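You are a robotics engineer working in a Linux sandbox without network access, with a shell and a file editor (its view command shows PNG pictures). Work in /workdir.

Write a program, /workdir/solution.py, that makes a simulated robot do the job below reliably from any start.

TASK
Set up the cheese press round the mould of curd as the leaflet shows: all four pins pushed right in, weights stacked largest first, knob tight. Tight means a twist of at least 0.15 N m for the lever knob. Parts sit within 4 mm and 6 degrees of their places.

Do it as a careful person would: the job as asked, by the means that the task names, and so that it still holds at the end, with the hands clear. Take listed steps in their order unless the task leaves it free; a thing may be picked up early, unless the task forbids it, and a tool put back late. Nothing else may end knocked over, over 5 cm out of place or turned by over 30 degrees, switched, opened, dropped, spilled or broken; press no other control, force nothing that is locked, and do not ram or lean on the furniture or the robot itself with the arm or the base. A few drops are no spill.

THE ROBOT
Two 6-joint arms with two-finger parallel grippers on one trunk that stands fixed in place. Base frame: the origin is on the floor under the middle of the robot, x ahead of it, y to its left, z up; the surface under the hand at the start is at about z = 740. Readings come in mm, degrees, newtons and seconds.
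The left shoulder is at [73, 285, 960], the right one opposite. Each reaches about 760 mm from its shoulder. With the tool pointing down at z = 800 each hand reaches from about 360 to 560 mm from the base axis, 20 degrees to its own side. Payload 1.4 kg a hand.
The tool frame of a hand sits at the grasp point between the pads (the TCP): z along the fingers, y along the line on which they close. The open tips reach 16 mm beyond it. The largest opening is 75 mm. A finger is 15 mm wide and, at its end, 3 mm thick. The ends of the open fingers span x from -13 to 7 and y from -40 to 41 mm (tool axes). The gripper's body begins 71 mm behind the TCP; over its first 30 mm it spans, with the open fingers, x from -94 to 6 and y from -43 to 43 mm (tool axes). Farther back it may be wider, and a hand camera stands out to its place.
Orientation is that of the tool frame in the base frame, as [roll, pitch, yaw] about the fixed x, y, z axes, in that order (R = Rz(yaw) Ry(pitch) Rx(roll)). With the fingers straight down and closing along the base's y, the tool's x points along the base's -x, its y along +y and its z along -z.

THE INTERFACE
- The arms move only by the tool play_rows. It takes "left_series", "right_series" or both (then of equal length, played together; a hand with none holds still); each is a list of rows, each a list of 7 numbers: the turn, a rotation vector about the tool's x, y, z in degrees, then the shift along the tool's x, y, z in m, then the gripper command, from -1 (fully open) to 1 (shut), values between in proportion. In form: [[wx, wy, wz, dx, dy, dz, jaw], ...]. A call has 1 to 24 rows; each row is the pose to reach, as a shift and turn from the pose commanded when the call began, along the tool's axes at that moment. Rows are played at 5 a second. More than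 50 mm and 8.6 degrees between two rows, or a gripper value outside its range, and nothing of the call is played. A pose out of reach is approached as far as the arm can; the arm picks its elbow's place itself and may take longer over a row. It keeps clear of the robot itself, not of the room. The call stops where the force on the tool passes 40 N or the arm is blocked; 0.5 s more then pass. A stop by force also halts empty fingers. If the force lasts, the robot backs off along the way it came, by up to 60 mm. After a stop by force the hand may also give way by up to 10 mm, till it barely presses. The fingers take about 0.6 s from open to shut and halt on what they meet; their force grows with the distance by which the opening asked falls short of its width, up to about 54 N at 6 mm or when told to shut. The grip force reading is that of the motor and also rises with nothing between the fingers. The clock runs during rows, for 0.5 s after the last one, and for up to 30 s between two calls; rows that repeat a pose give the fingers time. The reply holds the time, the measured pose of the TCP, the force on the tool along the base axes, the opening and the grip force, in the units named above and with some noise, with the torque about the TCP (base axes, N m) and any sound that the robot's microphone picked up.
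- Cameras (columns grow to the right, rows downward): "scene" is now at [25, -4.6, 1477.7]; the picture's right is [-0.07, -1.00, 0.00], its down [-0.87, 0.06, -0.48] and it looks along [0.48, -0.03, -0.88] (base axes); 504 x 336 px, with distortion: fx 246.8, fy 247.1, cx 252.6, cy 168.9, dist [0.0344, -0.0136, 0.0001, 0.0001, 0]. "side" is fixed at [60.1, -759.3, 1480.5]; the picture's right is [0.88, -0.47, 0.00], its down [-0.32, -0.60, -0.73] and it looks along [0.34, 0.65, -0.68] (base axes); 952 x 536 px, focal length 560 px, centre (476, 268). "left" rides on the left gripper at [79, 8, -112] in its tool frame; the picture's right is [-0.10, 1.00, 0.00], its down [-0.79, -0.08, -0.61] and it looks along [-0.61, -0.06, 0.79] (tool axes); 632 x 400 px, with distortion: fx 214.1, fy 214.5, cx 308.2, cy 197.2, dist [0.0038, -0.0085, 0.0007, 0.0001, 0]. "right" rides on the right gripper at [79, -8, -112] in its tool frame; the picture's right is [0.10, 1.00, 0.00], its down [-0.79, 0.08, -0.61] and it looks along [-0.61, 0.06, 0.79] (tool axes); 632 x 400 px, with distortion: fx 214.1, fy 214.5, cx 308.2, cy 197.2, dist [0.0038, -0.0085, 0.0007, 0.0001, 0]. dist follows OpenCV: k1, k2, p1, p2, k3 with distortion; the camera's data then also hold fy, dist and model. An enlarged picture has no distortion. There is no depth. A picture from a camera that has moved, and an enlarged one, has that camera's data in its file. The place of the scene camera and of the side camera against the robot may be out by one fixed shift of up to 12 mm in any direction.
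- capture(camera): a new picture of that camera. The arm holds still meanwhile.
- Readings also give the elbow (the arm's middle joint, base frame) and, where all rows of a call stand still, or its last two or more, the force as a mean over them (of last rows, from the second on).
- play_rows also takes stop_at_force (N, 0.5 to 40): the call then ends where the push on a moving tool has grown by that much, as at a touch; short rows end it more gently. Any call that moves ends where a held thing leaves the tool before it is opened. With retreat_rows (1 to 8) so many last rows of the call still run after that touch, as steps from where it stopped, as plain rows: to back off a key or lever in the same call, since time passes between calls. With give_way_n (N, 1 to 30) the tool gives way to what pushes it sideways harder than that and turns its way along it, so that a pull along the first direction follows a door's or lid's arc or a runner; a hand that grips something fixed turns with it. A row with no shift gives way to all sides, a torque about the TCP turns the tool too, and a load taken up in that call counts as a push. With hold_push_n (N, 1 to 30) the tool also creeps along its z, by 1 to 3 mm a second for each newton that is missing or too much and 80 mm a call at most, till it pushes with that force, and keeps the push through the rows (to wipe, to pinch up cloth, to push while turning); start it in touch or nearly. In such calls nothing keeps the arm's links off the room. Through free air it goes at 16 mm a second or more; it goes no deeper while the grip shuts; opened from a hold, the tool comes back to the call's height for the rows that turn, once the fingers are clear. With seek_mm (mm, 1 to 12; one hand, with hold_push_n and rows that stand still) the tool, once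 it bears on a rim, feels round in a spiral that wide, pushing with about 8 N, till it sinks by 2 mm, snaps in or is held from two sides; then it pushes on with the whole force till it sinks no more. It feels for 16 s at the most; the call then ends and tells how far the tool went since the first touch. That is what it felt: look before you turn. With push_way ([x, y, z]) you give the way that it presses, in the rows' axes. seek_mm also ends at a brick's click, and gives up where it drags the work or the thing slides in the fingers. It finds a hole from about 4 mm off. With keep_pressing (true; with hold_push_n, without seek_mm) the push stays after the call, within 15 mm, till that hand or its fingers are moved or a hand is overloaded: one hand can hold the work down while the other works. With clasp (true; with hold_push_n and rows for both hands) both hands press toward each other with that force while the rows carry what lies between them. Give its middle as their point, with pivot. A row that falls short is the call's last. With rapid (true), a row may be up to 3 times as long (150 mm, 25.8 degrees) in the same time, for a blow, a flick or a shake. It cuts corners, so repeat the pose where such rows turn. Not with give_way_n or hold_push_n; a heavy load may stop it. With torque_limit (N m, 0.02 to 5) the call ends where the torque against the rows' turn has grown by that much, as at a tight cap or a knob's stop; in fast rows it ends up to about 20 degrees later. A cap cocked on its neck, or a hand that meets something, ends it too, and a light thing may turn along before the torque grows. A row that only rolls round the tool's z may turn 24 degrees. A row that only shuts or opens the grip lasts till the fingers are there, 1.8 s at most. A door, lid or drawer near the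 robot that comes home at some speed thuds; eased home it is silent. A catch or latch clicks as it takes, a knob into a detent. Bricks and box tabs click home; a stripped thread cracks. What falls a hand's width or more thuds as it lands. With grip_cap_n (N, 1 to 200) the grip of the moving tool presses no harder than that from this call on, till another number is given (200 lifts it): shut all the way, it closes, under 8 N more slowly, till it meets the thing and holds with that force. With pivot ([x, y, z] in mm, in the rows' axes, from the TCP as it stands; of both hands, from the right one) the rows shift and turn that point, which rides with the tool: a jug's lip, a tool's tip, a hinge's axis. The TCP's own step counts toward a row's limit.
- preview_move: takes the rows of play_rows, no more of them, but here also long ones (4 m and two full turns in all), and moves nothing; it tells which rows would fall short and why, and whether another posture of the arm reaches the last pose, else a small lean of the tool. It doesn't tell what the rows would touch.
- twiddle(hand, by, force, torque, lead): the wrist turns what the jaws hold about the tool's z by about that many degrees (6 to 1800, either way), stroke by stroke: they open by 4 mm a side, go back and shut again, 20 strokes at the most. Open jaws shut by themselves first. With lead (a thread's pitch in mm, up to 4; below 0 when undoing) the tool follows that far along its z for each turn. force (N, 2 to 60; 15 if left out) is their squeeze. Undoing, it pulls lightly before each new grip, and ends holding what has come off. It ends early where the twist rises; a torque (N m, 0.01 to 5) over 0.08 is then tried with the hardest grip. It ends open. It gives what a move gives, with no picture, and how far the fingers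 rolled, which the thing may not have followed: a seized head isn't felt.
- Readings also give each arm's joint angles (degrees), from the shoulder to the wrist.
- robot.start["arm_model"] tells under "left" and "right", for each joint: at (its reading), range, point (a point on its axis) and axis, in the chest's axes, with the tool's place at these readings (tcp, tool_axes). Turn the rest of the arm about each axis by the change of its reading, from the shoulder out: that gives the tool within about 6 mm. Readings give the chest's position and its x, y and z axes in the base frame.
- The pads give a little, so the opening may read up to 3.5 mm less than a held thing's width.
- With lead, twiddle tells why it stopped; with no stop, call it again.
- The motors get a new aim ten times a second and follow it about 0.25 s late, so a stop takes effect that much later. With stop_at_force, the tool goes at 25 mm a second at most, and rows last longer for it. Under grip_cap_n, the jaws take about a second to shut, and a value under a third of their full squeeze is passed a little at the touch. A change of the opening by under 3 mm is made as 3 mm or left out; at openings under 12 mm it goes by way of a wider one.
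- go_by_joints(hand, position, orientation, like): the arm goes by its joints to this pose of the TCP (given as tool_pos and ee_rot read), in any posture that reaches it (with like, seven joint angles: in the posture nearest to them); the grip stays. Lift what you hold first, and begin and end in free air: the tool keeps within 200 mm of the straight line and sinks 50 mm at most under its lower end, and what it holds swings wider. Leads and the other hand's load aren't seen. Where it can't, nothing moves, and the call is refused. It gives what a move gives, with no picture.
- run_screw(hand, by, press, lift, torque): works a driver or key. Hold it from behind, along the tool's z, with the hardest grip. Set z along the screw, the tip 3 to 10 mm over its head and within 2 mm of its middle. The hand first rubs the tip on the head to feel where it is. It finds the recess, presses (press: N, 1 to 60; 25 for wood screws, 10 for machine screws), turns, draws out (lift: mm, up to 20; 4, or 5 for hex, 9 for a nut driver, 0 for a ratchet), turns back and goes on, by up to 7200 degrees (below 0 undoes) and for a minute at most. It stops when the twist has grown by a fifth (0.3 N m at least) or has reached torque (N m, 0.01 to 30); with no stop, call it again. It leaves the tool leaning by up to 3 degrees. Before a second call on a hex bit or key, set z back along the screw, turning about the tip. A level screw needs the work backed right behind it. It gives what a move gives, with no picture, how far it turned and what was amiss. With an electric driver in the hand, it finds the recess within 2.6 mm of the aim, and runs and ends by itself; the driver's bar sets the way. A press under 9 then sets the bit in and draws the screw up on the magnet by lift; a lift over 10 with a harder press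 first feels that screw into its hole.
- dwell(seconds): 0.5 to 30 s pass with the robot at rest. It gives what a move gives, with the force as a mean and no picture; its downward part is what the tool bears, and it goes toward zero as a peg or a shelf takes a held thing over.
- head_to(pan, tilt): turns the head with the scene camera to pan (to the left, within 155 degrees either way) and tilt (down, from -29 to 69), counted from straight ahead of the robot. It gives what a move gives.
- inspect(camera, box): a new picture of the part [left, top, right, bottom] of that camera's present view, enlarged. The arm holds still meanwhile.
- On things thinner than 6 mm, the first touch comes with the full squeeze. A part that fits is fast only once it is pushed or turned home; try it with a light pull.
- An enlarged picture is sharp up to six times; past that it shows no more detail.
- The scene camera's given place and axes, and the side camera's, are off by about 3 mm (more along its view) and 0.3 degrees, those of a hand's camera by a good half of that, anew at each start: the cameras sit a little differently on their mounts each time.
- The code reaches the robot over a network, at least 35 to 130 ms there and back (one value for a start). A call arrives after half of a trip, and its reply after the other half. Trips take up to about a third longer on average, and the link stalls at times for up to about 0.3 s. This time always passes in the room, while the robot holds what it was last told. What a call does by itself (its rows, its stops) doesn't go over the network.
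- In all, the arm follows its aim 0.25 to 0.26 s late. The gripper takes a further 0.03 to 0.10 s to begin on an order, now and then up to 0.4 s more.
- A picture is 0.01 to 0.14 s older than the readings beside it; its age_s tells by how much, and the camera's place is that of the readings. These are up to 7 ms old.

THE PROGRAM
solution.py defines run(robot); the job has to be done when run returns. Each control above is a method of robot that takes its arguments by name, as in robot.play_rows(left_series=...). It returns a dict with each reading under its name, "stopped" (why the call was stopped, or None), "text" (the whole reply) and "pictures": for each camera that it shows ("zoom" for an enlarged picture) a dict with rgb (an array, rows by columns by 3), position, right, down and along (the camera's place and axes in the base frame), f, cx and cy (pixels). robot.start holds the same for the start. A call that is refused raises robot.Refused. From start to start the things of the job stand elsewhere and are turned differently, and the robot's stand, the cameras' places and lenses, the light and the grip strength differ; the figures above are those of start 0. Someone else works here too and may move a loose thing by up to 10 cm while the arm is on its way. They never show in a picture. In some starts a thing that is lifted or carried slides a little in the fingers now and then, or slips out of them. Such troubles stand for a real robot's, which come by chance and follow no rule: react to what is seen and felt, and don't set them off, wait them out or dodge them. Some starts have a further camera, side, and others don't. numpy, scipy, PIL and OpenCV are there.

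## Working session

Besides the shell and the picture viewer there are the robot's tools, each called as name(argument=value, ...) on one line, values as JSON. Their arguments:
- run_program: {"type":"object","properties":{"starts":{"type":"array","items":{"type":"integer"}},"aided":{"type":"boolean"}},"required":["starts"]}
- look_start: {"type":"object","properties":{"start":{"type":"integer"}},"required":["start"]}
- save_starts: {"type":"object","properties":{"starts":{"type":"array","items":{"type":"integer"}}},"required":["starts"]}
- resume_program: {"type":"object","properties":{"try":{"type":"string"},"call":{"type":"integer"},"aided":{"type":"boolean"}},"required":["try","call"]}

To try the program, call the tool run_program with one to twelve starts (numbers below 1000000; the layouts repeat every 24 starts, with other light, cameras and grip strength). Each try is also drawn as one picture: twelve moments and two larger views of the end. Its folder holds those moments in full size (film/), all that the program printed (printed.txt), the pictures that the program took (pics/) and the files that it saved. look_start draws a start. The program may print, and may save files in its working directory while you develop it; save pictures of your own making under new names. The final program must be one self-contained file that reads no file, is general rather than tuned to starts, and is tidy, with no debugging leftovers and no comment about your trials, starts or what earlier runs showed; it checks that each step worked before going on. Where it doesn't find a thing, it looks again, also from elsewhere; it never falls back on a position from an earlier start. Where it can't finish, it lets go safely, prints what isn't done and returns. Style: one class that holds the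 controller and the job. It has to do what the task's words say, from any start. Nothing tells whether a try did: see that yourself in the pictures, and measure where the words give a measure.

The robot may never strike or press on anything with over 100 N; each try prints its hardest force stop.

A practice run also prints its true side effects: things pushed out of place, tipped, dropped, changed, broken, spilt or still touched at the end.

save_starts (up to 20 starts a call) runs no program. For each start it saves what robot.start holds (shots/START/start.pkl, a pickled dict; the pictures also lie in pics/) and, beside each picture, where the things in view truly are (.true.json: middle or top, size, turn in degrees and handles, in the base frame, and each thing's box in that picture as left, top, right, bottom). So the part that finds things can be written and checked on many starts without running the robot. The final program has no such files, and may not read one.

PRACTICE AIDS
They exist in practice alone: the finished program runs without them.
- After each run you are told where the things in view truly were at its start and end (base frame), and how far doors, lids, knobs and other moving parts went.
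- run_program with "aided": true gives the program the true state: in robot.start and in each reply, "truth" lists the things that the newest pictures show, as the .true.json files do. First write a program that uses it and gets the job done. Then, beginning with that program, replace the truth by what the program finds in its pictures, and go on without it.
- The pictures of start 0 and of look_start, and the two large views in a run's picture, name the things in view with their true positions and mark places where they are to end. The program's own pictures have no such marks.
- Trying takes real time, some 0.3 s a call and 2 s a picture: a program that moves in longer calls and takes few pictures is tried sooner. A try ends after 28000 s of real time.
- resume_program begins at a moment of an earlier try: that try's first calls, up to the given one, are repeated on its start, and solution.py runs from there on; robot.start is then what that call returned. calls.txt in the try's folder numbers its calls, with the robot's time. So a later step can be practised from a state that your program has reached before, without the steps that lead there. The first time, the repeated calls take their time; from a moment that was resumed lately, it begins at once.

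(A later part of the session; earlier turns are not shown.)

```bash
cd /workdir; cat src/h_job.py
```

```text
    def head_view(self, points=None):
        """A picture from the head, enlarged round the points if any are given."""
        if points is None:
            view = self.head = make_view(self.robot.capture(camera="scene")["pictures"]["scene"])
        else:
            box = zoom_box(self.head, points, 0.2)
            view = make_view(self.robot.inspect(camera="scene", box=box)["pictures"]["zoom"])
        return copy_at(view, self.head_fault @ view.pose)

    def table_views(self):
        for arm in self.arms:
            self.park(arm)
        self.note(self.robot.head_to(pan=0, tilt=60))
        return [self.head_view()] + [self.head_view(list(itertools.product((200, 800), (y - 250, y + 250), [TABLE])))
                                     for y in (-480, 480, 0)]

    def add_part(self, name, kind, place):
        self.parts[name] = Record(name=name, kind=kind, form=SHAPES[kind], pose=place, lost=place is None,
                                  mounted=False, mishaps=0)

    def survey(self):
        """Finds the table and all that stands on it."""
        self.fixtures[1:] = [Record(kind="unseen", form=SHAPES["unseen"], pose=pose())]
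        views = self.table_views()
        self.fixtures.pop()
        self.table = table_outline(views)
        for kind in ("frame", "leaflet", "lever", "bar", "pan", "mould", "follower", "full rack", *WEIGHTS, "plunger", "knob"):
            best = search(views, kind, self.things, self.table)
            place = best.pose if best.score > (0.45 if kind == "leaflet" else SURE) else None
            if kind in MASS:
                self.add_part(kind, kind, place)
            elif place is not None:
                self.fixtures.append(Record(kind=kind, form=SHAPES[kind], pose=place))
        shown, before = [thing for thing in self.things if thing.kind != "robot"], views[0].pose
        fit(views[1:], shown, [freedom(views, before[:3, 3], (0.3, 0.3, 0), (0, 0, 8))]
            + [freedom([thing], thing.pose[:3, 3], (0, 0, 3), (20, 20, 0)) for thing in shown], widths=(4, 4, 2.5, 2.5))
        self.head_fault = views[0].pose @ inverse(before)
        self.fixtures += strangers(views, self.things, self.table)
        rack = next((thing for thing in self.fixtures if thing.kind == "full rack"), None)
        for index, place in enumerate(RACK_PLACES):
            self.add_part(f"pin{index}", "pin", rack and rack.pose @ place)
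        if rack:
            rack.kind, rack.form = "rack", SHAPES["rack"]

    def other_views(self):
        """Pictures of the table from a raised hand at several places."""
        for arm in self.arms:
            self.make_room(arm)
            for y, heading in ((150, 0), (450, -10), (600, -45), (-50, 25)):
                self.travel(arm, aim((380, arm.side * y, 1060), arm.side * heading, 5))
                yield self.look(arm)

    def sightings(self, seen):
        """Sets of pictures, each with the hands that hide things in it: the given ones, the head's, the hands'."""
        yield from seen
        yield self.table_views(), []
        yield from self.other_views()

    def search_seat(self, part):
        """Looks from the head whether a part is in its seat or on the way into it; gives its pose or None."""
        target, press = seat_of(part.name, self.parts), self.press_parts()
        view = self.head_view(target.goals[0][:3, 3] + 130 * np.vstack([np.eye(3), -np.eye(3)]))
        fit([view], press, [freedom([view], press[0].pose[:3, 3], 0.3, 4)], rough=1, widths=(6, 3))
        trials = [copy_at(part, shifted(target.goals[0], -short * target.way)) for short in np.arange(0, target.depth, 6)]
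        for trial in trials:
            fit([view], [trial], [freedom([trial], trial.pose[:3, 3], 1.0, 1.5)], self.others(part), 0, (4, 2.5))
        best = max(trials, key=lambda trial: trial.support)
        return best.pose if best.support > 0.5 and best.seen > 20 else None

    def find(self, part, *seen):
        """Searches for a part, standing or toppled or in its seat, from one place after another."""
        part.lost = True
        for count, (views, hands) in enumerate(self.sightings(seen)):
            best = max((search(views, part.kind, self.others(part) + hands, self.table, on_side)
                        for on_side in {False, part.kind == "plunger"}), key=lambda found: found.score)
            place = best.pose if best.score > SURE else None
            if place is None and count == len(seen) and self.parts["frame"].mounted:
                place = self.search_seat(part)
            if place is not None:
                part.pose, part.lost = place, False
                return
        raise Trouble(f"the {part.kind} is nowhere to be seen")

    # ---- handling a part

    def make_room(self, arm):
        for other in self.arms:
            if other is not arm:
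                self.park(other)

    def load(self, arm, part=None, share=1.0):
        """Tells the controller what weight the hand bears."""
        mass = share * MASS[part.kind] if part else 0.0
        arm.drag.cov[12], arm.drag.cov[:, 12] = 0, 0
        arm.drag.mean[12], arm.drag.cov[12, 12] = mass, (0.3 * mass) ** 2
        if part:
            arm.centre = carry(arm.in_hand, MASS_CENTRE.get(part.kind, part.form.centre))

    def grip(self, part, plan):
        """Goes to a part, looks where it truly lies, and shuts the jaws on it."""
        arm = plan.arm
        self.make_room(arm)
        self.travel(arm, shifted(part.pose @ plan.grasp, -HOVER * plan.way), plan.opening)
        for height in (0.45 * HOVER, 0):
            seen = self.look(arm, part, seated=plan.seated)
            if part.support < 0.3 and not plan.seated:
                self.look(arm, part, [surroundings(part, part.form.centre)])
            if part.support < 0.3:
                self.find(part, seen)
                raise Trouble(f"the {part.kind} was not where it had been")
            self.approach(arm, shifted(part.pose @ plan.grasp, -height * plan.way), plan.way, 5 if height else 1.5)
        self.set_jaws(arm, 0, grip_cap_n=200)
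        if not -4.5 < arm.opening - plan.width < 3:
            self.set_jaws(arm, plan.opening)
            self.back_off(arm, -HOVER * plan.way)
            raise Trouble(f"the {part.kind} did not come between the pads")
        arm.held, arm.in_hand, arm.width = part, inverse(plan.grasp), plan.width
        self.load(arm, part)

    def check_hold(self, arm, focus=None, spots=()):
        """Looks how the held part sits in the fingers."""
        self.look(arm, focus, spots)
        if arm.held.support < 0.25:
            raise Trouble(f"the {arm.held.kind} is not seen in the hand")

    def take(self, part, plan):
        self.grip(part, plan)
        self.back_off(plan.arm, HOVER * Z)
        self.check_hold(plan.arm)

    def let_go(self, arm, away, opening=None):
        """Hands the weight over to what the part rests on, opens the jaws and backs away."""
        self.load(arm)
        self.rest(arm, 2)
        arm.held = None
        self.set_jaws(arm, opening or arm.width + 12)
        self.back_off(arm, away)

    def lay(self, arm, goal):
        """Sets the held part down on the table."""
        part = arm.held
        self.travel(arm, shifted(goal, 30 * Z) @ inverse(arm.in_hand))
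        self.check_hold(arm)
        self.approach(arm, shifted(goal, 4 * Z) @ inverse(arm.in_hand), -Z, 3)
        self.plunge(arm, -8 * Z)
        self.let_go(arm, HOVER * Z)
        part.pose = goal

    def on_table(self, points):
        return within(self.table, points, 25) & (points[..., 0] > 200)

    # ---- the frame

    def haul(self, frame, plan):
        """Takes up the frame's weight bit by bit, lifts it just clear of the table and takes it through the plan."""
        arm, before = plan.arm, frame.pose
        self.grip(frame, plan)
        change = frame.pose @ inverse(before)
        tools = [shifted(between(change @ place, place, min(k / 4, 1)), 12 * Z) @ plan.grasp
                 for k, place in enumerate(plan.places)]
        for share in np.linspace(0.2, 1, 5):
            self.load(arm, frame, share)
            self.rest(arm)
        self.slide(arm, tools[0])
        for first in range(1, len(tools), 4):
            self.drive(arm, np.vstack([line(arm, a, b, 15) for a, b in zip(tools[first - 1:], tools[first:first + 4])]))
        self.slide(arm, shifted(tools[-1], -16 * Z), free=False)
        self.leave_frame(arm)

    def leave_frame(self, arm):
        frame = arm.held
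        self.let_go(arm, -HOVER * self.tool(arm)[:3, 2], 70)
        frame.pose = resting("frame", frame.pose[:3, 3], bearing(frame.pose[:, 0]))
        seen = self.look(arm, frame, width=2.5)
        if frame.support < 0.3:
            self.find(frame, seen)

    def move_aside(self, part, stand):
        """Lays a part out of the frame's way, where it can later be taken to its seat; tells whether that could be done."""
        frame = self.parts["frame"]
        there = copy_at(frame, stand.pose)
        target = seat_of(part.name, {**self.parts, "frame": there}) if part.kind in ("bar", "lever") else None
        taken = [*self.others(part), there, *[copy_at(frame, place) for place in stand.way[::3]]]
        for room in ROOMS:
            spots = free_spots(part, taken, self.on_table, room)
            plan = best_relay(self.arms, part, target, self.others(part), spots, self.others(part, frame) + [there])
            if plan:
                self.take(part, plan)
                self.lay(plan.arm, plan.goal)
                return True
        return False

    def place_frame(self, frame):
        """Stands the frame with its front to the robot where the hands reach all of it, clearing the way first."""
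        movable = set(MASS) - {"pin"}
        for _ in range(16):
            stand = best_stand(self.arms, frame, self.others(frame), movable)
            if not stand:
                break
            length, angle = apart(frame.pose, stand.pose)
            if length < 14 and angle < 5:
                frame.mounted = True
                return
            if not stand.blocking:
                plan = best_haul(self.arms, frame, stand.pose, self.others(frame))
                if not plan:
                    break
                self.haul(frame, plan)
            elif not any(self.move_aside(part, stand) for part in stand.blocking):
                movable.remove(max(stand.blocking, key=lambda part: part.form.radius).kind)
        raise Trouble("the frame can't be brought within reach")

    # ---- fitting a part

    def aim_at(self, part, goal):
        """A part's seat as it now is, with the one of its poses that is nearest to the goal."""
        target = seat_of(part.name, self.parts)
        target.goal = min(target.goals, key=lambda place: apart(place, goal)[1])
        target.across = np.linalg.svd(target.way[None])[2][1:]
        target.leads = np.array(LEADS.get(part.kind, [(0, 0, 0)]), float)
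        level = part.kind == "pin"
        target.run = unit(target.way - 0.45 * level * Z)  # a pin comes down to its hole, over the bar's edge
        target.slack = 7.0 if level else 3.0
        return target

    @staticmethod
    def short_of(part, target):
        """How far a part still has to go into its seat."""
        return ((carry(target.goal, target.leads) - carry(part.pose, target.leads)) @ target.way).max()

    @staticmethod
    def tool_for(arm, target, short, aside=(0, 0)):
        return shifted(target.goal, aside @ target.across - short * target.way) @ inverse(arm.in_hand)

    def rub(self, arm, target, short, middle, size, force, phase=0.0, drag=0.4):
        """Presses the held part lightly on the rim and rubs it round in a spiral, so that it drops in where it fits."""
        out = np.sqrt(np.linspace(0, 1, 22))
        angle = 5 * np.pi * out + phase
        offsets = middle + size * out[:, None] * np.c_[np.cos(angle), np.sin(angle)]
        tools = np.array([self.tool_for(arm, target, short, aside) for aside in offsets])
        forces = force * (target.way + drag * unit(np.gradient(offsets, axis=0)) @ target.across)
        self.drive(arm, angles_for(arm, tools), (forces, carry(arm.in_hand, target.leads).mean(0)), free=False)

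    def feed(self, arm, target, aside):
        """Takes the held part on into its seat, wriggling it where it sticks; gives how far it is short then."""
        short, wriggles = self.short_of(arm.held, target), 0
        grip = dict(grip_cap_n=SOFT_GRIP) if arm.held.kind == "pin" else {}
        while True:
            wanted = short - 20 if short > 22 else -1 - target.slack
            self.slide(arm, self.tool_for(arm, target, wanted, aside), 5, free=False, **grip)
            short, last = self.short_of(arm.held, target), short
            if wanted < 0 and short < target.slack or last - short < 2.5 and wriggles == 3:
                return short
            if last - short < 2.5:
                wriggles += 1
                self.rub(arm, target, short - 3, aside, 1.5 + 0.7 * wriggles, 1.5 + 0.5 * wriggles, 2.0 * wriggles)
                short = self.short_of(arm.held, target)

    def line_up(self, arm, goal):
        """Holds the part just before its seat and looks closely at both."""
        part, target = arm.held, self.aim_at(arm.held, goal)
        self.run_up(arm, self.tool_for(arm, target, target.depth + 2 * target.slack), target.run)
        self.check_hold(arm, spots=[surroundings(part, lead) for lead in target.leads])
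        return self.aim_at(part, goal)

    def draw_out(self, arm, target, room):
        """Takes the held part back out of its seat, and grips it hard again."""
        self.slide(arm, self.tool_for(arm, target, target.depth + room), 6, free=False)
        self.rest(arm, 2, grip_cap_n=200)

    def insert(self, arm, goal):
        """Takes the held part to its seat and into it, feeling round about where it meets the rim."""
        part, frame = arm.held, self.parts["frame"]
        target = self.aim_at(part, goal)
        self.travel(arm, self.tool_for(arm, target, target.depth + 25))
        self.check_hold(arm, None if part.kind in HIDING else frame)
        if frame.support < 0.3 and frame.seen > 60:
            self.look(arm, frame, width=4.0)
        for count, aside in enumerate(PECKS):
            target = self.line_up(arm, goal)
            inside = max(target.depth - 4, 1.5)
            self.approach(arm, self.tool_for(arm, target, target.depth + GATE, aside), target.run, 0.7,
                          carry(arm.in_hand, target.leads), 2)
            self.plunge(arm, target.way * (self.short_of(part, target) - max(target.depth - 7, -2)))
            for phase in (0, np.pi):
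                if self.short_of(part, target) > inside:
                    self.rub(arm, target, target.depth - 1, aside, 2.5 + 0.2 * count, 2.0, phase + count)
            if self.short_of(part, target) < inside and self.feed(arm, target, aside) < target.slack:
                return target
            self.draw_out(arm, target, target.slack + 2)
        raise Trouble(f"the {part.kind} does not go in")

    def carry_plan(self, part):
        """How to take a part to its seat; it is first laid elsewhere if it can't well get there as it lies."""
        target = seat_of(part.name, self.parts)
        if toppled(part):
            part.pose = about(carry(part.pose, part.form.centre), 180 * Z) @ part.pose
        plan = best_carry(self.arms, part, target, self.others(part))
        for room in () if in_seat(part, target) else ROOMS:
            if not plan or plan.cost > 7 + part.mishaps:
                spots = free_spots(part, self.others(part), self.on_table, room)
                relay = best_relay(self.arms, part, target, self.others(part), spots)
                if relay and (not plan or relay.cost + 2 < plan.cost):
                    self.take(part, relay)
                    self.lay(relay.arm, relay.goal)
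                    plan = best_carry(self.arms, part, target, self.others(part))
        if not plan:
            raise Trouble(f"no hand can take the {part.kind} to its place")
        return plan

    def leave_seated(self, arm, target):
        """Lets go of a part in its seat and looks how it sits there."""
        part = arm.held
        if part.kind == "pin":
            self.let_go(arm, -30 * target.way)
            self.back_off(arm, 60 * Z - 15 * target.way)
        else:
            self.let_go(arm, -(target.depth + 25) * target.way)
        part.pose = target.goal
        self.look(arm, part, [surroundings(part, part.form.centre)] if part.form.radius < 45 else (), seated=True)
        if part.support < 0.25:
            self.find(part)

    def sits_right(self, part):
        target = self.aim_at(part, part.pose)
        return (self.short_of(part, target) < 3 and apart(part.pose, target.goal)[0] < 4.5
                and angle_between(part.pose[:3, 2], target.goal[:3, 2]) < 5)

    def mount(self, part):
        """Takes a part to its seat; one that is in it but not right in is pushed on or seated anew."""
        if not self.sits_right(part):
            plan = self.carry_plan(part)
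            arm, target = plan.arm, self.aim_at(part, plan.goal)
            if plan.seated:
                self.grip(part, plan)
            else:
                self.take(part, plan)
            if not (plan.seated and part.kind == "pin" and part.mishaps % 2 and self.feed(arm, target, (0, 0)) < target.slack):
                if plan.seated:
                    self.draw_out(arm, target, 25)
                target = self.insert(arm, plan.goal)
            if part.kind == "knob":
                self.start_thread(arm)
            self.leave_seated(arm, target)
        if not self.sits_right(part):
            raise Trouble(f"the {part.kind} is not right in its place")
        part.pose, part.mounted = self.aim_at(part, part.pose).goal, True

    # ---- the knob

    def start_thread(self, arm):
        """Turns the knob a little as it is held, pressing it lightly on the thread."""
        tool, centre = self.tool(arm), arm.held.pose[:3, 3]
        path = angles_for(arm, np.array([about(centre, -Z * angle) @ tool for angle in range(0, 31, 5)]))
        self.drive(arm, path[:np.argmin(np.r_[leeway(arm, path) > 5, False]) or 1], (-2 * Z, PAD), free=False)

    def look_at_knob(self, arm):
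        """Finds the knob's height on the spindle anew; gives how far it still stands above the weights."""
        knob = self.parts["knob"]
        self.look(arm, knob, [surroundings(knob, knob.form.centre)], seated=True)
        lever = self.parts["lever"].pose
        local = inverse(lever) @ knob.pose
        height = np.clip(local[2, 3], THREAD_END, THREAD_START)
        knob.pose = lever @ upright((SPINDLE, 0, height), bearing(local[:, 0]))
        return local[2, 3] - THREAD_END

    def tighten(self, knob):
        """Screws the knob down stroke by stroke, till it is seen on the weights and twice resists a fresh grip."""
        stroke = best_stroke(self.arms, knob, self.others(knob))
        if not stroke:
            raise Trouble("no hand can turn the knob")
        arm, resisted = stroke.arm, 0
        self.make_room(arm)
        self.travel(arm, pose(knob.pose[:3, 3] + 30 * Z) @ stroke.tools[0], KNOB_OPENING)
        for count in range(60):
            if resisted or count % 4 == 0:
                gap = self.look_at_knob(arm)
                if resisted >= 2 and gap < 4:
                    self.back_off(arm, 35 * Z)
                    return
                self.slide(arm, pose(knob.pose[:3, 3]) @ stroke.tools[0])
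            path = angles_for(arm, pose(knob.pose[:3, 3]) @ stroke.tools)
            self.set_jaws(arm, 0, grip_cap_n=20)
            if arm.opening < 26:
                raise Trouble("the knob did not come between the pads")
            stopped = self.drive(arm, path, free=False, torque_limit=TIGHT)["stopped"]
            resisted = resisted + 1 if "torque" in str(stopped) else 0
            self.set_jaws(arm, KNOB_OPENING)
            self.drive(arm, path[np.linalg.norm(path - self.angles(arm), axis=1).argmin()::-1])
        raise Trouble("the knob does not get tight")

    # ---- the whole job

    def put_aside(self, arm):
        """Lays what a hand holds on a free spot of the table."""
        part = arm.held
        target = self.aim_at(part, part.pose)
        if in_seat(part, target):
            self.draw_out(arm, target, 25)
        else:
            self.withdraw(arm)
        self.look(arm)
        for room in ROOMS:
            goal = best_spot(arm, self.others(part), free_spots(part, self.others(part), self.on_table, room))
            if goal is not None:
                return self.lay(arm, goal)
        raise Trouble(f"there is no room to lay the {part.kind} down")

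    def free_hands(self):
        for arm in self.arms:
            if arm.held and arm.held.kind == "frame":
                self.leave_frame(arm)
            elif arm.held:
                self.put_aside(arm)
            elif not self.parked(arm):
                self.set_jaws(arm, arm.opening + 14 * (arm.jaw == 1))
                self.withdraw(arm)

    def persist(self, step, *parts):
        """Does a step, freeing the hands and taking it up anew when it goes wrong; tells whether it got done."""
        for count in range(ATTEMPTS):
            try:
                if count:
                    self.free_hands()
                for part in self.parts.values() if parts else ():
                    if part.lost:
                        self.find(part)
                step(*parts)
                return True
            except (Trouble, self.robot.Refused, np.linalg.LinAlgError) as trouble:
                print(f"Mishap: {trouble}.")
                for part in parts:
                    part.mishaps += 1
        return False

    def stand_clear(self):
        if any(arm.held or arm.jaw == 1 for arm in self.arms):
            self.free_hands()
        for arm in self.arms:
            self.park(arm)

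    def work(self):
        """Does the leaflet's steps in their order, and says what is left undone."""
        todo = {"standing the frame": (self.place_frame, "frame"),
                **{f"fitting the {name}": (self.mount, name) for name in ORDER},
                "tightening the knob": (self.tighten, "knob")}
        if self.persist(self.survey):
            for words, (step, name) in list(todo.items()):
                if not self.persist(step, self.parts[name]):
                    break
                del todo[words]
        undone = list(todo) + ([] if self.persist(self.stand_clear) else ["taking the hands clear"])
        print(f"Not done: {', '.join(undone)}." if undone else "The cheese press is set up.")


def run(robot):
    CheesePress(robot).work()
```

```bash
cd /workdir; cat src/d_arm.py src/e_plan.py
```

```text
# ----------------------------------------------------------------------------------------------- arms
# An arm's angles here: bearing, upper arm from upright, elbow, wrist pitch, wrist yaw, and roll.

STIFFNESS = np.radians([80, 80, 80, 10, 10, 10])  # N m for each degree that a joint is off its command
FRICTION = np.array([0.35, 1.3, 1.1, 1.05, 0.72, 0.6])  # how far a command must lead for the joint to move
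PLAY = np.array([0.2, 0.17, 0.08, 0.08, 0.09, 0.07])  # how far a link trails its motor


def make_arm(name, model, chest):
    """An arm's dimensions and joint limits, from the robot's own model of it."""
    point, axis = np.array(model["point"]) + chest, np.array(model["axis"])
    tool = pose(np.array(model["tcp"]) + chest, Rotation.from_matrix(np.transpose(model["tool_axes"])).as_matrix())
    wrist = point[6] + axis[6] * ((point[5] - point[6]) @ axis[6])
    arm = Record(name=name, side=1 if name == "left" else -1, base=np.r_[point[0, :2], point[1, 2]],
                 links=np.r_[np.hypot(*(point[1] - point[0])[:2]),
                             np.linalg.norm(np.diff([point[1], point[3], point[4], wrist], axis=0), axis=1)],
                 tip=-carry(inverse(tool), wrist) * [1, 0, 1])
    ranges = np.array(model["range"])
    pitches = ranges[[1, 3, 4]] + (angles_for(arm, tool)[1:4] - np.array(model["at"])[[1, 3, 4]])[:, None]
    arm.limits = np.vstack([[-120, 120], pitches, ranges[5:] - ranges[5:].mean(1, keepdims=True)])
    arm.limits[2, 0] = 12.0
    arm.faults = belief(np.r_[np.zeros(12), 0.07, 0.3, 0.3, np.zeros(6)],
                        np.r_[np.full(6, 0.2), 0.6, 1.0, 1.5, 1.3, 1.5, 1.2, 0.07, 0.35, 0.5, 5, 5, 2, 2, 2, 2])
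    arm.drag = belief(np.r_[np.zeros(6), FRICTION, 0], np.r_[np.full(6, 0.4), 0.25 * FRICTION, 0])  # sag, friction, kg
    return arm


def angles_for(arm, tools):
    """The joint angles that give tool poses; not numbers where a pose is too far off."""
    tools = np.asarray(tools)
    wrist = tools[..., :3, 3] - tools[..., :3, :3] @ arm.tip - arm.base
    swing = np.arctan2(wrist[..., 1], wrist[..., 0])
    out = np.stack([np.cos(swing), np.sin(swing), 0 * swing], -1)
    across, ahead = np.cross(Z, out), tools[..., :3, 2]
    pitch = np.arctan2((ahead * out).sum(-1), ahead[..., 2]) % (2 * np.pi)
    yaw = np.arcsin(np.clip((ahead * across).sum(-1), -1, 1))
    under = out * np.cos(pitch)[..., None] - Z * np.sin(pitch)[..., None]
    roll = np.arctan2(-(under * tools[..., :3, 1]).sum(-1), (under * tools[..., :3, 0]).sum(-1))
    offset, upper, fore, link = arm.links
    far = np.hypot(wrist[..., 0], wrist[..., 1]) - offset - link * np.sin(pitch)
    high = wrist[..., 2] - link * np.cos(pitch)
    cosine = (far ** 2 + high ** 2 - upper ** 2 - fore ** 2) / (2 * upper * fore)
    elbow = np.arccos(np.where(np.abs(cosine) <= 1, cosine, np.nan))
    lean = np.arctan2(far, high) - np.arctan2(fore * np.sin(elbow), upper + fore * np.cos(elbow))
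    return np.degrees(np.stack([swing, lean, elbow, pitch - lean - elbow, yaw, roll], -1))


def chain(arm, angles):
    """The tool poses at joint angles, with a point on each joint's axis and that axis."""
    q = np.radians(angles)[..., None]
    out = np.cos(q[..., 0, :]) * X + np.sin(q[..., 0, :]) * Y
    across, points = np.cross(Z, out), [arm.base + 0 * out, arm.base + arm.links[0] * out]
    for k in (1, 2, 3):
        pitch = q[..., 1:k + 1, :].sum(-2)
        link = np.sin(pitch) * out + np.cos(pitch) * Z
        points.append(points[-1] + arm.links[k] * link)
    under = np.cross(across, link)
    ahead = np.cos(q[..., 4, :]) * link + np.sin(q[..., 4, :]) * across
    x_axis = np.cos(q[..., 5, :]) * under + np.sin(q[..., 5, :]) * np.cross(ahead, under)
    tools = np.zeros(out.shape[:-1] + (4, 4))
    tools[..., :3, :3] = np.stack([x_axis, np.cross(ahead, x_axis), ahead], -1)
    tools[..., :3, 3], tools[..., 3, 3] = points[-1] + tools[..., :3, :3] @ arm.tip, 1
    return tools, np.stack([*points, points[-1]], -2), np.stack([Z + 0 * out, across, across, across, -under, ahead], -2)


def tool_at(arm, angles):
    return chain(arm, angles)[0]


def joint_rates(arm, angles):
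    """The tool's turn and shift for a degree of each joint (6 by 6)."""
    tools, points, axes = chain(arm, angles)
    return np.concatenate([axes, np.radians(np.cross(axes, tools[..., None, :3, 3] - points))], -1).swapaxes(-1, -2)


def torques(arm, angles, force, point):
    """The joint torques (N m) that balance a force at a point of the tool."""
    tools, points, axes = chain(arm, angles)
    levers = np.cross(axes, (tools[..., :3, :] @ np.r_[point, 1])[..., None, :] - points)
    return (levers * np.asarray(force)[..., None, :]).sum(-1) / 1000


def fault_rates(arm, angles, mass, centre):
    """How far the joints truly stand from their readings for a unit of each fault (6 by 21).

    The faults: offsets that hold near the present posture, lasting offsets, the give of three joints under
    load, and shifts of the base and of the tool.
    """
    tools, points, axes = chain(arm, angles)
    load = torques(arm, angles, -9.81 * Z * mass, centre) - [0, 6.5, 4.5, 0.5, 0, 0]
    for joint, weight in ((2, 12.0), (3, 5.0), (4, 14.0)):
        lever = np.cross(axes[..., :joint, :], points[..., joint:joint + 1, :] - points[..., :joint, :])
        load[..., :joint] -= lever[..., 2] * weight / 1000
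    shifts = np.linalg.inv(joint_rates(arm, angles))[..., 3:]
    same = np.broadcast_to(np.eye(6), shifts.shape[:-1] + (6,))
    return np.concatenate([same, same, (same * load[..., None])[..., 1:4], shifts, shifts @ tools[..., :3, :3]], -1)


def belief(mean, spread):
    return Record(mean=np.array(mean, float), cov=np.diag(np.square(spread, dtype=float)))


def loosen(state, spread, first=0):
    span = np.arange(first, first + len(spread))
    state.cov[span, span] += np.square(spread)


def leeway(arm, angles):
    """How far the joint that is nearest to a limit is from it."""
    return np.nan_to_num(np.minimum(angles - arm.limits[:, 0], arm.limits[:, 1] - angles), nan=-99).min(-1)


def aim(position, heading, tilt):
    """A tool pose with its jaws level, its fingers tilted from straight down toward the heading."""
    return pose(position, turn(Z * heading) @ turn(-Y * tilt) @ np.diag([-1.0, 1.0, -1.0]))


# ------------------------------------------------------------------------------------------- planning

PAD = np.array([1.0, 0.0, 12.0])  # the point of the tool that is put on the line where the pads meet a part
HOVER, KNOB_OPENING = 55.0, 54.0
ROUND = ("pan", "mould", "follower", "plunger", "knob", *WEIGHTS)
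PIN_ALONG_Y = turn(Z * 90)


def hand_spheres(arm, opening):
    """Spheres (centre and radius) that cover a hand, its wrist and its camera, with more room the farther back."""
    rows = [(x, y, -86, 18) for x in (-77, -55, -33, -11) for y in (-26, 0, 26)]
    rows += [(-44, 0, -125, 33), (-44, 0, -166, 38), (87, 8 * arm.side, -122, 20)]
    rows += [(x, x * arm.side / 11, -120, 8) for x in (0, 20, 40, 60)]
    for z in (14.7, 11.5, 8, 4, 0, -5, -11, -18, -27, -38, -50, -62):
        low, radius = np.interp(z, FINGER[:, 0], FINGER[:, 1]), np.interp(z, FINGER[:, 0], FINGER[:, 2]) / 2
        rows += [(x, side * (opening / 2 + radius), z, radius)
                 for x in np.linspace(low + radius, 6 - radius, 4) for side in (-1, 1)]
    rows = np.array(rows, float)
    rows[:, 3] += 0.04 * (16 - rows[:, 2])
    return rows


def part_spheres(form, place):
    """Points that outline a part at a pose, as spheres without size."""
    points = np.vstack(form.edges[:, :3])
    _, first = np.unique(np.round(points / max(form.radius / 8, 6)), axis=0, return_index=True)
    return np.c_[carry(place, points[first]), np.zeros(len(first))]


def gaps_between(things, centres, radii, reach=30.0):
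    """The least gap between each set of spheres and the things, up to reach."""
    points, radii = centres.reshape(-1, 3).T.copy(), np.broadcast_to(radii, centres.shape[:-1]).ravel()
    gaps, low, high = np.full(len(radii), reach), points.min(1), points.max(1)
    for thing in things:
        form, middle, back = thing.form, carry(thing.pose, thing.form.centre), inverse(thing.pose)
        if np.linalg.norm(middle - np.clip(middle, low, high)) < form.radius + radii.max() + reach:
            local = back[:3, :3] @ points + back[:3, 3:]
            outside = np.maximum(form.low[:, None] - local, local - form.high[:, None]).max(0)
            near = np.flatnonzero(outside - radii < gaps)
            if len(near):
                gaps[near] = np.minimum(gaps[near], distance(form, local[:, near].T) - radii[near])
    return gaps.reshape(centres.shape[:-1]).min(-1)


def room_for(arm, angles, spheres, things):
    """The least gap that an arm keeps from the things, the table and its own upper arm, at each set of angles."""
    tools, joints, axes = chain(arm, angles)
    centres = tools[:, :3, :3] @ spheres[:, :3].T + tools[:, :3, 3:]
    upper, offsets = joints[:, 2] - joints[:, 1], centres - joints[:, 1, :, None]
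    along = np.clip(upper[:, None] @ offsets / arm.links[1] ** 2, 0, 1)
    own = (np.linalg.norm(offsets - along * upper[..., None], axis=1) - spheres[:, 3] - 50).min(1)
    forearm = [joints[:, 2] + share * (joints[:, 3] - joints[:, 2]) for share in (0.4, 0.7, 1.0)]
    centres = np.concatenate([centres, np.stack([*forearm, joints[:, 4] + 55 * axes[:, 4]], 2)], 2).swapaxes(1, 2)
    radii = np.r_[spheres[:, 3], 50, 50, 50, 46]
    return np.min([own, (centres[..., 2] - TABLE - radii).min(1), gaps_between(things, centres, radii)], 0)


def strain(arm, angles):
    """A cost for postures near joint limits, a straight elbow or a folded wrist; endless beyond them."""
    spare, angles = leeway(arm, angles), np.nan_to_num(angles)
    return np.where(spare < 5, np.inf, 8 / np.maximum(spare - 3, 1) + (np.maximum(55 - angles[..., 2], 0) / 22) ** 2
                    + (angles[..., 4] / 55) ** 4)


def rate(arm, tools, ways, lengths, openings, things):
    """The cost of each tool pose for a hand that backs straight away from it, against its way, by the lengths."""
    spheres = np.unique(np.vstack([hand_spheres(arm, opening) for opening in np.atleast_1d(openings)]), axis=0)
    tools = np.repeat(tools[:, None], len(lengths), 1)
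    tools[..., :3, 3] -= np.reshape(ways, (-1, 1, 3)) * np.array(lengths, float)[:, None]
    angles = angles_for(arm, tools)
    cost = strain(arm, angles).max(1)
    for k in range(len(lengths)):
        fine = np.flatnonzero(cost < np.inf)
        if len(fine):
            _, first, same = np.unique(angles[fine, k].round(1), axis=0, return_index=True, return_inverse=True)
            room = room_for(arm, angles[fine[first], k], spheres, things)[same.ravel()]
            cost[fine] += np.where(room < 1, np.inf, (2.0 if k else 1.0) / np.maximum(room, 1))
    return cost


def hold_at(low, heading, tilt):
    """The tool pose that puts the pads over a point, with the fingertips just down to its height."""
    lift = 4 * np.cos(np.radians(tilt)) + 5 * abs(np.sin(np.radians(tilt)))
    return aim(np.add(low, lift * Z), heading, tilt) @ pose(-PAD)


def toppled(part):
    return part.kind == "plunger" and abs(part.pose[2, 2]) < 0.5


def grasps_of(part):
    """The ways to take a part as it lies: tool poses in its axes, with the widths, the opening and their costs.

    The costs are shaken up after each mishap with the part, so that other ways get their turn.
    """
    kind, around, tilts = part.kind, range(0, 360, 15), range(-20, 51, 5)
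    if kind in ("pan", "mould"):
        radius, heights = (56.5, (8, 11)) if kind == "pan" else (40.5, (50,))
        spots = [(turn(Z * heading) @ Y * radius * side + Z * height, heading, 3, (height - heights[0]) / 4)
                 for heading in around for side in (-1, 1) for height in heights]
        opening = 30
    elif kind in ("bar", "lever"):
        width, tilts = 50 if kind == "bar" else 16, range(-45, 51, 5)
        spots = [((x, 0, height), heading, width, abs(x) / 25 + height / 8)
                 for x in (-30, -15, 0, 15, 30) for heading in (0, 180) for height in (4, 8)]
        opening = width + 22
    elif kind == "frame":
        spots = [((x, 0, height), heading, 42 if heading % 180 == 0 else 24, (x < 0) * 3 + (heading % 180 == 0))
                 for x in POSTS for height in (85, 115) for heading in (90, 270, 0, 180)]
        spots += [((x, 0, 190), heading, 30, (x < 0) * 3 + 1.5) for x in POSTS for heading in (0, 180)]
        opening, tilts = 70, range(0, 81, 10)
    elif kind == "pin":
        low = carry(part.pose, (-31.5, 0, 0)) - 6.5 * Z
        low[2] = max(low[2], TABLE + 2.5)
        spots, opening = [(low, bearing(part.pose[:, 0]) + k, 16, 0) for k in (0, 180)], 32
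    elif toppled(part):
        low, tilts = carry(part.pose, 62 * Z) - 6 * Z, range(-50, 51, 5)
        spots, opening = [(low, bearing(part.pose[:, 2]) + k, 20, 0) for k in (0, 180)], 42
    else:
        width, height = dict(follower=(34, 24), plunger=(20, 55), knob=(30.5, 15)).get(kind) or (2 * WEIGHTS[kind], 2.5)
        around = range(0, 360, 60) if kind == "knob" else around
        spots, opening = [((0, 0, height), heading, width, 0) for heading in around], min(width + 22, 75)
    rows = [(hold_at(low, heading, tilt), width, cost + (0 if kind == "frame" else ((tilt - 20) / 35) ** 2))
            for low, heading, width, cost in spots for tilt in tilts]
    tools, widths, costs = map(np.array, zip(*rows))
    costs += np.random.default_rng(part.mishaps).uniform(0, 0.6 * max(part.mishaps - 1, 0), len(costs))
    return Record(tools=inverse(part.pose) @ tools if kind == "pin" or toppled(part) else tools, widths=widths,
                  costs=costs, opening=opening)


def seat(goals, way=-Z, depth=0.0):
    """A place for a part: the poses that will do, the way in, and how far before its end the part meets a rim."""
    return Record(goals=np.array(goals), way=np.array(way, float), depth=depth)


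def alike(kind, place):
    """The poses of a part that look the same as this one."""
    period = 15 if kind in ROUND else 180 if kind == "bar" else 360
    return [place @ upright((0, 0, 0), yaw) for yaw in range(0, 360, period)]


def leg_costs(arm, grasps, target, things, openings, wanted=True):
    """For each grasp, the least cost of coming to a seat with it and leaving, and the goal that gives it."""
    costs = np.full((len(target.goals), len(grasps.tools)), np.inf)
    wanted = np.broadcast_to(wanted, costs.shape)
    if wanted.any():
        lengths = (0, target.depth / 2 + 10, target.depth + 25)
        costs[wanted] = rate(arm, (target.goals[:, None] @ grasps.tools)[wanted], target.way, lengths, openings, things)
    return costs.min(0), costs.argmin(0)


def pick_costs(arm, part, grasps, things, way=-Z):
    return grasps.costs + leg_costs(arm, grasps, seat([part.pose], way, HOVER - 25), [*things, part], grasps.opening)[0]


def in_seat(part, target):
    """Whether a part is in a seat or on its rim."""
    offset = target.goals[0][:3, 3] - part.pose[:3, 3]
    short = offset @ target.way
    return -6 < short < target.depth + 14 and np.linalg.norm(offset - short * target.way) < 15


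def best_carry(arms, part, target, things):
    """The cheapest arm and grasp that take a part from where it lies to a seat, or None."""
    grasps, seated, best = grasps_of(part), in_seat(part, target), None
    way = target.way if seated else -Z
    for arm in arms:
        picks = pick_costs(arm, part, grasps, things, way)
        places, goals = leg_costs(arm, grasps, target, things, grasps.widths[0] + np.array([0, 12]), picks < np.inf)
        k = (picks + places).argmin()
        if picks[k] + places[k] < (best.cost if best else np.inf):
            best = Record(arm=arm, cost=picks[k] + places[k], grasp=grasps.tools[k], way=way, width=grasps.widths[k],
                          opening=grasps.opening, goal=target.goals[goals[k]], seated=seated)
    return best


def copy_at(thing, place):
    return Record(**{**vars(thing), "pose": place})


def surroundings(part, point):
    """Points that span what a close look at a point of a part should show."""
    return carry(part.pose, point) + 0.75 * min(part.form.radius, 40) * np.vstack([np.eye(3), -np.eye(3)])


def free_spots(part, things, on_table, room):
    """Poses in which a part can lie on the table with room about it."""
    yaws = [0] if part.kind in ROUND and not toppled(part) else range(-90, 90 if part.kind == "bar" else 270, 30)
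    spots = np.array([resting(part.kind, (x, y), yaw)
                      for x in range(240, 620, 30) for y in range(-690, 700, 30) for yaw in yaws])
    points = np.einsum("nij,mj->nmi", spots[:, :3, :3], part_spheres(part.form, pose())[:, :3]) + spots[:, None, :3, 3]
    fine = on_table(points).all(1)
    return spots[fine][gaps_between(things, points[fine], 0.0, 40.0) > room]


def best_relay(arms, part, target, things, spots, later=None):
    """The cheapest carry to a spot from which the part can go on to its seat, among the things as they are later."""
    laid, later = copy_at(part, resting(part.kind, (0, 0), 0)), later or things
    first, second = grasps_of(part), grasps_of(laid)
    there, onward = np.full((2, len(spots)), np.inf)
    for arm in arms:
        seats = leg_costs(arm, second, target, later, second.widths[0] + np.array([0, 12]))[0] if target else 0
        for total, grasps, costs in ((there, first, pick_costs(arm, part, first, things)),
                                     (onward, second, second.costs + seats)):
            for k in np.flatnonzero(costs < costs.min() + 2.5):
                np.minimum(total, costs[k] + strain(arm, angles_for(arm, spots @ grasps.tools[k])), out=total)
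    guess = there + onward + np.linalg.norm(spots[:, :3, 3] - part.pose[:3, 3], axis=1) / 500
    best = None
    for _ in range(25):
        k = guess.argmin()
        if guess[k] >= (best.cost - 1.0 if best else np.inf):
            break
        plan = best_carry(arms, part, seat(alike(part.kind, spots[k])), things)
        rest = plan and best_carry(arms, copy_at(part, spots[k]), target or seat([spots[k]]), later)
        if rest and plan.cost + rest.cost < (best.cost if best else np.inf):
            best, plan.cost = plan, plan.cost + rest.cost
        guess += 0.6 * (np.linalg.norm(spots[:, :3, 3] - spots[k, :3, 3], axis=1) < 50)
        guess[k] = np.inf
    return best


def best_spot(arm, things, spots):
    """The pose in which an arm can best lay down what it holds, or None."""
    nearest = np.argsort(np.linalg.norm(spots[:, :3, 3] - arm.held.pose[:3, 3], axis=1))[:400]
    goals = np.array([goal for spot in spots[nearest] for goal in alike(arm.held.kind, spot)[::3]]).reshape(-1, 4, 4)
    costs = rate(arm, goals @ inverse(arm.in_hand), -Z, (0, HOVER), arm.width + 12, things)
    return goals[(costs + np.linspace(0, 1, len(costs))).argmin()] if (costs < np.inf).any() else None


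def frame_ways(start, stand):
    """Lists of poses that take the frame to its stand: it is shifted first if it has to be turned round."""
    yaw = bearing(start[:, 0])
    change, shift = wrap(bearing(stand[:, 0]) - yaw), stand[:3, 3] - start[:3, 3]
    shares = np.linspace(0, 1, int(np.linalg.norm(shift) / 20) + 2)
    if abs(change) < 45:
        return [np.array([upright(start[:3, 3] + share * shift, yaw + share * change) for share in shares])]
    return [np.array([upright(start[:3, 3] + share * shift, yaw) for share in shares]
                     + [upright(stand[:3, 3], yaw + angle) for angle in np.linspace(0, total, int(abs(total) / 8) + 2)[1:]])
            for total in (change, change - 360 * np.sign(change)) if abs(total) < 215]


def frame_gaps(places, thing):
    """How near the frame's base comes to a thing at each of its places."""
    base = np.array([(x, y, 8) for x in np.linspace(-160, 160, 17) for y in np.linspace(-75, 75, 9)])
    return gaps_between([thing], np.einsum("nij,mj->nmi", places[:, :3, :3], base) + places[:, None, :3, 3], 0.0, 40.0)


def best_stand(arms, frame, things, movable):
    """Where the frame should stand for the hands to reach all of it, at little cost in clearing the way."""
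    stands = np.array([frame.pose] + [upright((x, y, TABLE), yaw) for x in range(385, 510, 15)
                                      for y in range(-150, 340, 15) for yaw in range(-120, -59, 10)])
    needs = [[aim((AXIS, 0, 255), heading, tilt) for heading in (0, 180) for tilt in (28, 35, 42)]] * 3
    needs += [[aim((x, -95, z + 5), 90, tilt) for tilt in (32, 42)] for x, z in HOLES]
    needs += [[aim((120, 0, 305), heading, tilt) for heading in range(0, 181, 30) for tilt in (25, 35)]] * 2
    farther = pose(12 * X) @ stands[:, None]
    cost = sum(np.min([strain(arm, angles_for(arm, farther @ tools)).min(1) for arm in arms], 0) for tools in needs)
    cost += np.r_[0, 2 + np.linalg.norm(stands[1:, :3, 3] - frame.pose[:3, 3], axis=1) / 200]
    cost += np.abs(wrap(np.degrees(np.arctan2(stands[:, 1, 0], stands[:, 0, 0])) + 90)) / 40
    best = Record(cost=np.inf)
    for k in np.argsort(cost):
        if cost[k] >= best.cost:
            break
        way = np.vstack(frame_ways(frame.pose, stands[k]))
        gaps = [(thing, frame_gaps(way, thing)) for thing in things]
        blocking = [thing for thing, gap in gaps if gap.min() < min(18, gap[0] - 1) or gap[-1] < min(28, gap[0] - 1)]
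        total = cost[k] + sum(1 + thing.form.radius / 200 if thing.kind in movable else np.inf for thing in blocking)
        if total < best.cost:
            best = Record(cost=total, pose=stands[k], way=way, blocking=blocking)
    return best if best.cost < np.inf else None


def best_haul(arms, frame, stand, things):
    """The arm and grasp that take the frame farthest toward its stand, with the poses that it goes through."""
    grasps, best = grasps_of(frame), None
    picks = frame.pose @ grasps.tools
    for arm, way in itertools.product(arms, frame_ways(frame.pose, stand)):
        costs = grasps.costs + rate(arm, picks, picks[:, :3, 2], (0, 20, HOVER + 20), grasps.opening, [*things, frame])
        for k in np.flatnonzero(costs < np.inf):
            tools = way @ grasps.tools[k]
            along = rate(arm, tools, tools[:, :3, 2], (0, HOVER), grasps.opening, things)
            angles = angles_for(arm, tools)
            along[leeway(arm, angles - [0, 4, 3, 11, 0, 0]) < 2] = np.inf
            along = np.maximum.accumulate(along)
            left = len(way) - 1 - np.arange(len(way))
            total = costs[k] + along + 4 * (left > 0) + 0.5 * left
            total[:min(3, len(way) - 1)] = np.inf
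            if total.min() < (best.cost if best else np.inf):
                best = Record(arm=arm, cost=total.min(), grasp=grasps.tools[k], way=picks[k, :3, 2], width=grasps.widths[k],
                              opening=grasps.opening, places=way[:total.argmin() + 1], seated=False)
    return best


def best_stroke(arms, knob, things):
    """The arm and the tool poses, in the knob's place, of the longest stroke that turns it clockwise."""
    best = Record(gain=0)
    for arm, tilt in itertools.product(arms, range(20, 41, 5)):
        tools = np.array([hold_at(Z * 15, heading, tilt) for heading in range(180, -180, -8)])
        costs = rate(arm, pose(knob.pose[:3, 3]) @ tools, -Z, (0, -7, 30), KNOB_OPENING, things)
        for first, count in itertools.product(range(len(tools)), range(6, 20)):
            gain = count - 1.5 * costs[first:first + count].max() if first + count <= len(tools) else 0
            if gain > best.gain:
                best = Record(gain=gain, arm=arm, tools=tools[first:first + count])
    return best if best.gain else None


def seat_of(name, parts):
    """Where the leaflet puts a part."""
    frame, lever = parts["frame"].pose, parts["lever"].pose
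    if name.startswith("pin"):
        x, z = HOLES[int(name[3:])]
        face = -25 if z < 170 else -15
        return seat([frame @ pose((x, face + 21.5, z), PIN_ALONG_Y)], frame[:3, 1], 71.5 + face)
    if name in WEIGHTS or name == "knob":
        height = THREAD_START if name == "knob" else LEVER_HEIGHT + 12 * list(WEIGHTS).index(name)
        return seat(alike(name, lever @ pose((SPINDLE, 0, height))), -lever[:3, 2], 82 - height)
    parent, offset, depth = dict(
        pan=("frame", (AXIS, 0, BASE_TOP), 6.4), mould=("pan", (0, 0, 4), 5), follower=("mould", (0, 0, 40), 30),
        bar=("frame", (AXIS, 0, SHOULDER), POST_TOP - SHOULDER), plunger=("frame", (AXIS, 0, 106), 46),
        lever=("frame", (POSTS[0] - PIVOT, 0, 179.5), POST_TOP - 179.5))[name]
    return seat(alike(name, parts[parent].pose @ pose(offset)), -Z, depth)


def resting(kind, position, yaw):
    """The pose in which a part is laid on the table."""
    place = upright((*position[:2], TABLE), yaw)
    return place @ pose(Z * 6.4, turn(Y * 4.3)) if kind == "pin" else place


def line(arm, start, end, step=12.0):
    """Joint angles that take the tool straight from one pose to another."""
    length, angle = apart(start, end)
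    count = int(max(length / step, angle * 3 / step)) + 1
    return angles_for(arm, np.array([between(start, end, k / count) for k in range(1, count + 1)]))


def marks(arm, angles):
    """Three points that ride with the tool and tell how far it moves."""
    return tool_at(arm, angles)[..., :3, :] @ np.array([(0, 0, 0, 1), (0, 0, -250, 1), (200, 0, 0, 1)]).T


def spread_out(arm, corners, step):
    """Joint angles along straight lines through corners, with the tool moving by about step from one to the next."""
    dense = np.vstack([np.linspace(a, b, 30, endpoint=False) for a, b in zip(corners, corners[1:])] + [corners[-1]])
    gone = np.r_[0, np.cumsum(np.linalg.norm(np.diff(marks(arm, dense), axis=0), axis=1).max(1) + 1e-6)]
    stops = np.linspace(0, gone[-1], int(gone[-1] / step) + 2)
    return np.array([np.interp(stops, gone, column) for column in dense.T]).T


def route(arm, start, goal, spheres, things, level, seed):
    """Corners of a free way between two postures, or None; level is a direction of the tool to keep upward."""
    ends = np.array([start, goal])
    tight = room_for(arm, ends, spheres, things)

    def crowding(angles):
        away = np.linalg.norm(marks(arm, angles)[:, None] - marks(arm, ends), axis=2).max(2)
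        room, wanted = room_for(arm, angles, spheres, things), (tight - 1.5 + 0.15 * away).min(1)
        tipped = level is not None and tool_at(arm, angles)[:, 2, :3] @ level < np.cos(np.radians(15))
        return np.where((room < np.minimum(wanted, 10)) | tipped, np.inf, np.maximum(np.minimum(wanted, 24) - room, 0))

    def crowding_along(a, b):
        return crowding(spread_out(arm, [a, b], 22)).max()

    if crowding_along(start, goal) < 2:
        return ends
    rng, count = np.random.default_rng(seed), 400
    tools = tool_at(arm, start + np.clip(rng.uniform(-0.4, 1.4, (count, 1)), 0, 1) * (goal - start))
    rise = rng.uniform(0, 1, (count, 1)) ** 1.5 * np.maximum(1150 - tools[:, 2:3, 3], 80)
    inward = (arm.base - tools[:, :3, 3]) * (1, 1, 0) * rng.uniform(-0.1, 0.45, (count, 1)) * np.minimum(rise / 80, 1)
    back = tools[:, :3, 2] * np.maximum(rng.uniform(-200, 130, (count, 1)), 0)
    tools[:, :3, 3] += rise * (Z + rng.normal(size=(count, 3)) * (0.2, 0.2, 0)) + inward - back
    nodes = angles_for(arm, tools) + rng.normal(size=(count, 6)) * rise / 50 * (level is None)
    aside = [turn(Z * (heading + 20 * seed)) @ (1, 0, 0.2 * seed) for heading in range(0, 360, 60) if seed]
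    near = [shifted(end, length * way) for end in tool_at(arm, ends) for way in (Z, -end[:3, 2], *aside)
            for length in (50, 110, 180)]
    nodes = np.vstack([angles_for(arm, near), nodes])
    nodes = nodes[leeway(arm, nodes) > 3]
    nodes = np.vstack([ends, nodes[crowding(nodes) < 1 + 4 * seed][:90 + 20 * seed]]) if len(nodes) else ends
    lengths = np.linalg.norm((nodes[:, None] - nodes) * (2, 2, 2, 1, 1, 0.5), axis=2)
    costs, tried, best, least = 5 + lengths + lengths ** 2 / 30, set(), None, np.inf
    while len(tried) < 500:
        (_, bound, *_), before = dijkstra(costs, indices=0, return_predecessors=True)
        if bound * (1.1 + len(tried) / 100) >= least:
            break
        way = [1]
        while way[0] > 0:
            way.insert(0, before[way[0]])
        for i, j in {(min(pair), max(pair)) for pair in zip(way, way[1:])} - tried:
            costs[i, j] = costs[j, i] = costs[i, j] + 15 * crowding_along(nodes[i], nodes[j])
            tried.add((i, j))
        if costs[way[:-1], way[1:]].sum() < least:
            best, least = way, costs[way[:-1], way[1:]].sum()
    if best is None:
        return None
    for corner in best[1:-1]:
        k = best.index(corner)
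        if crowding_along(nodes[best[k - 1]], nodes[best[k + 1]]) < 2:
            best.remove(corner)
    return nodes[best]
```

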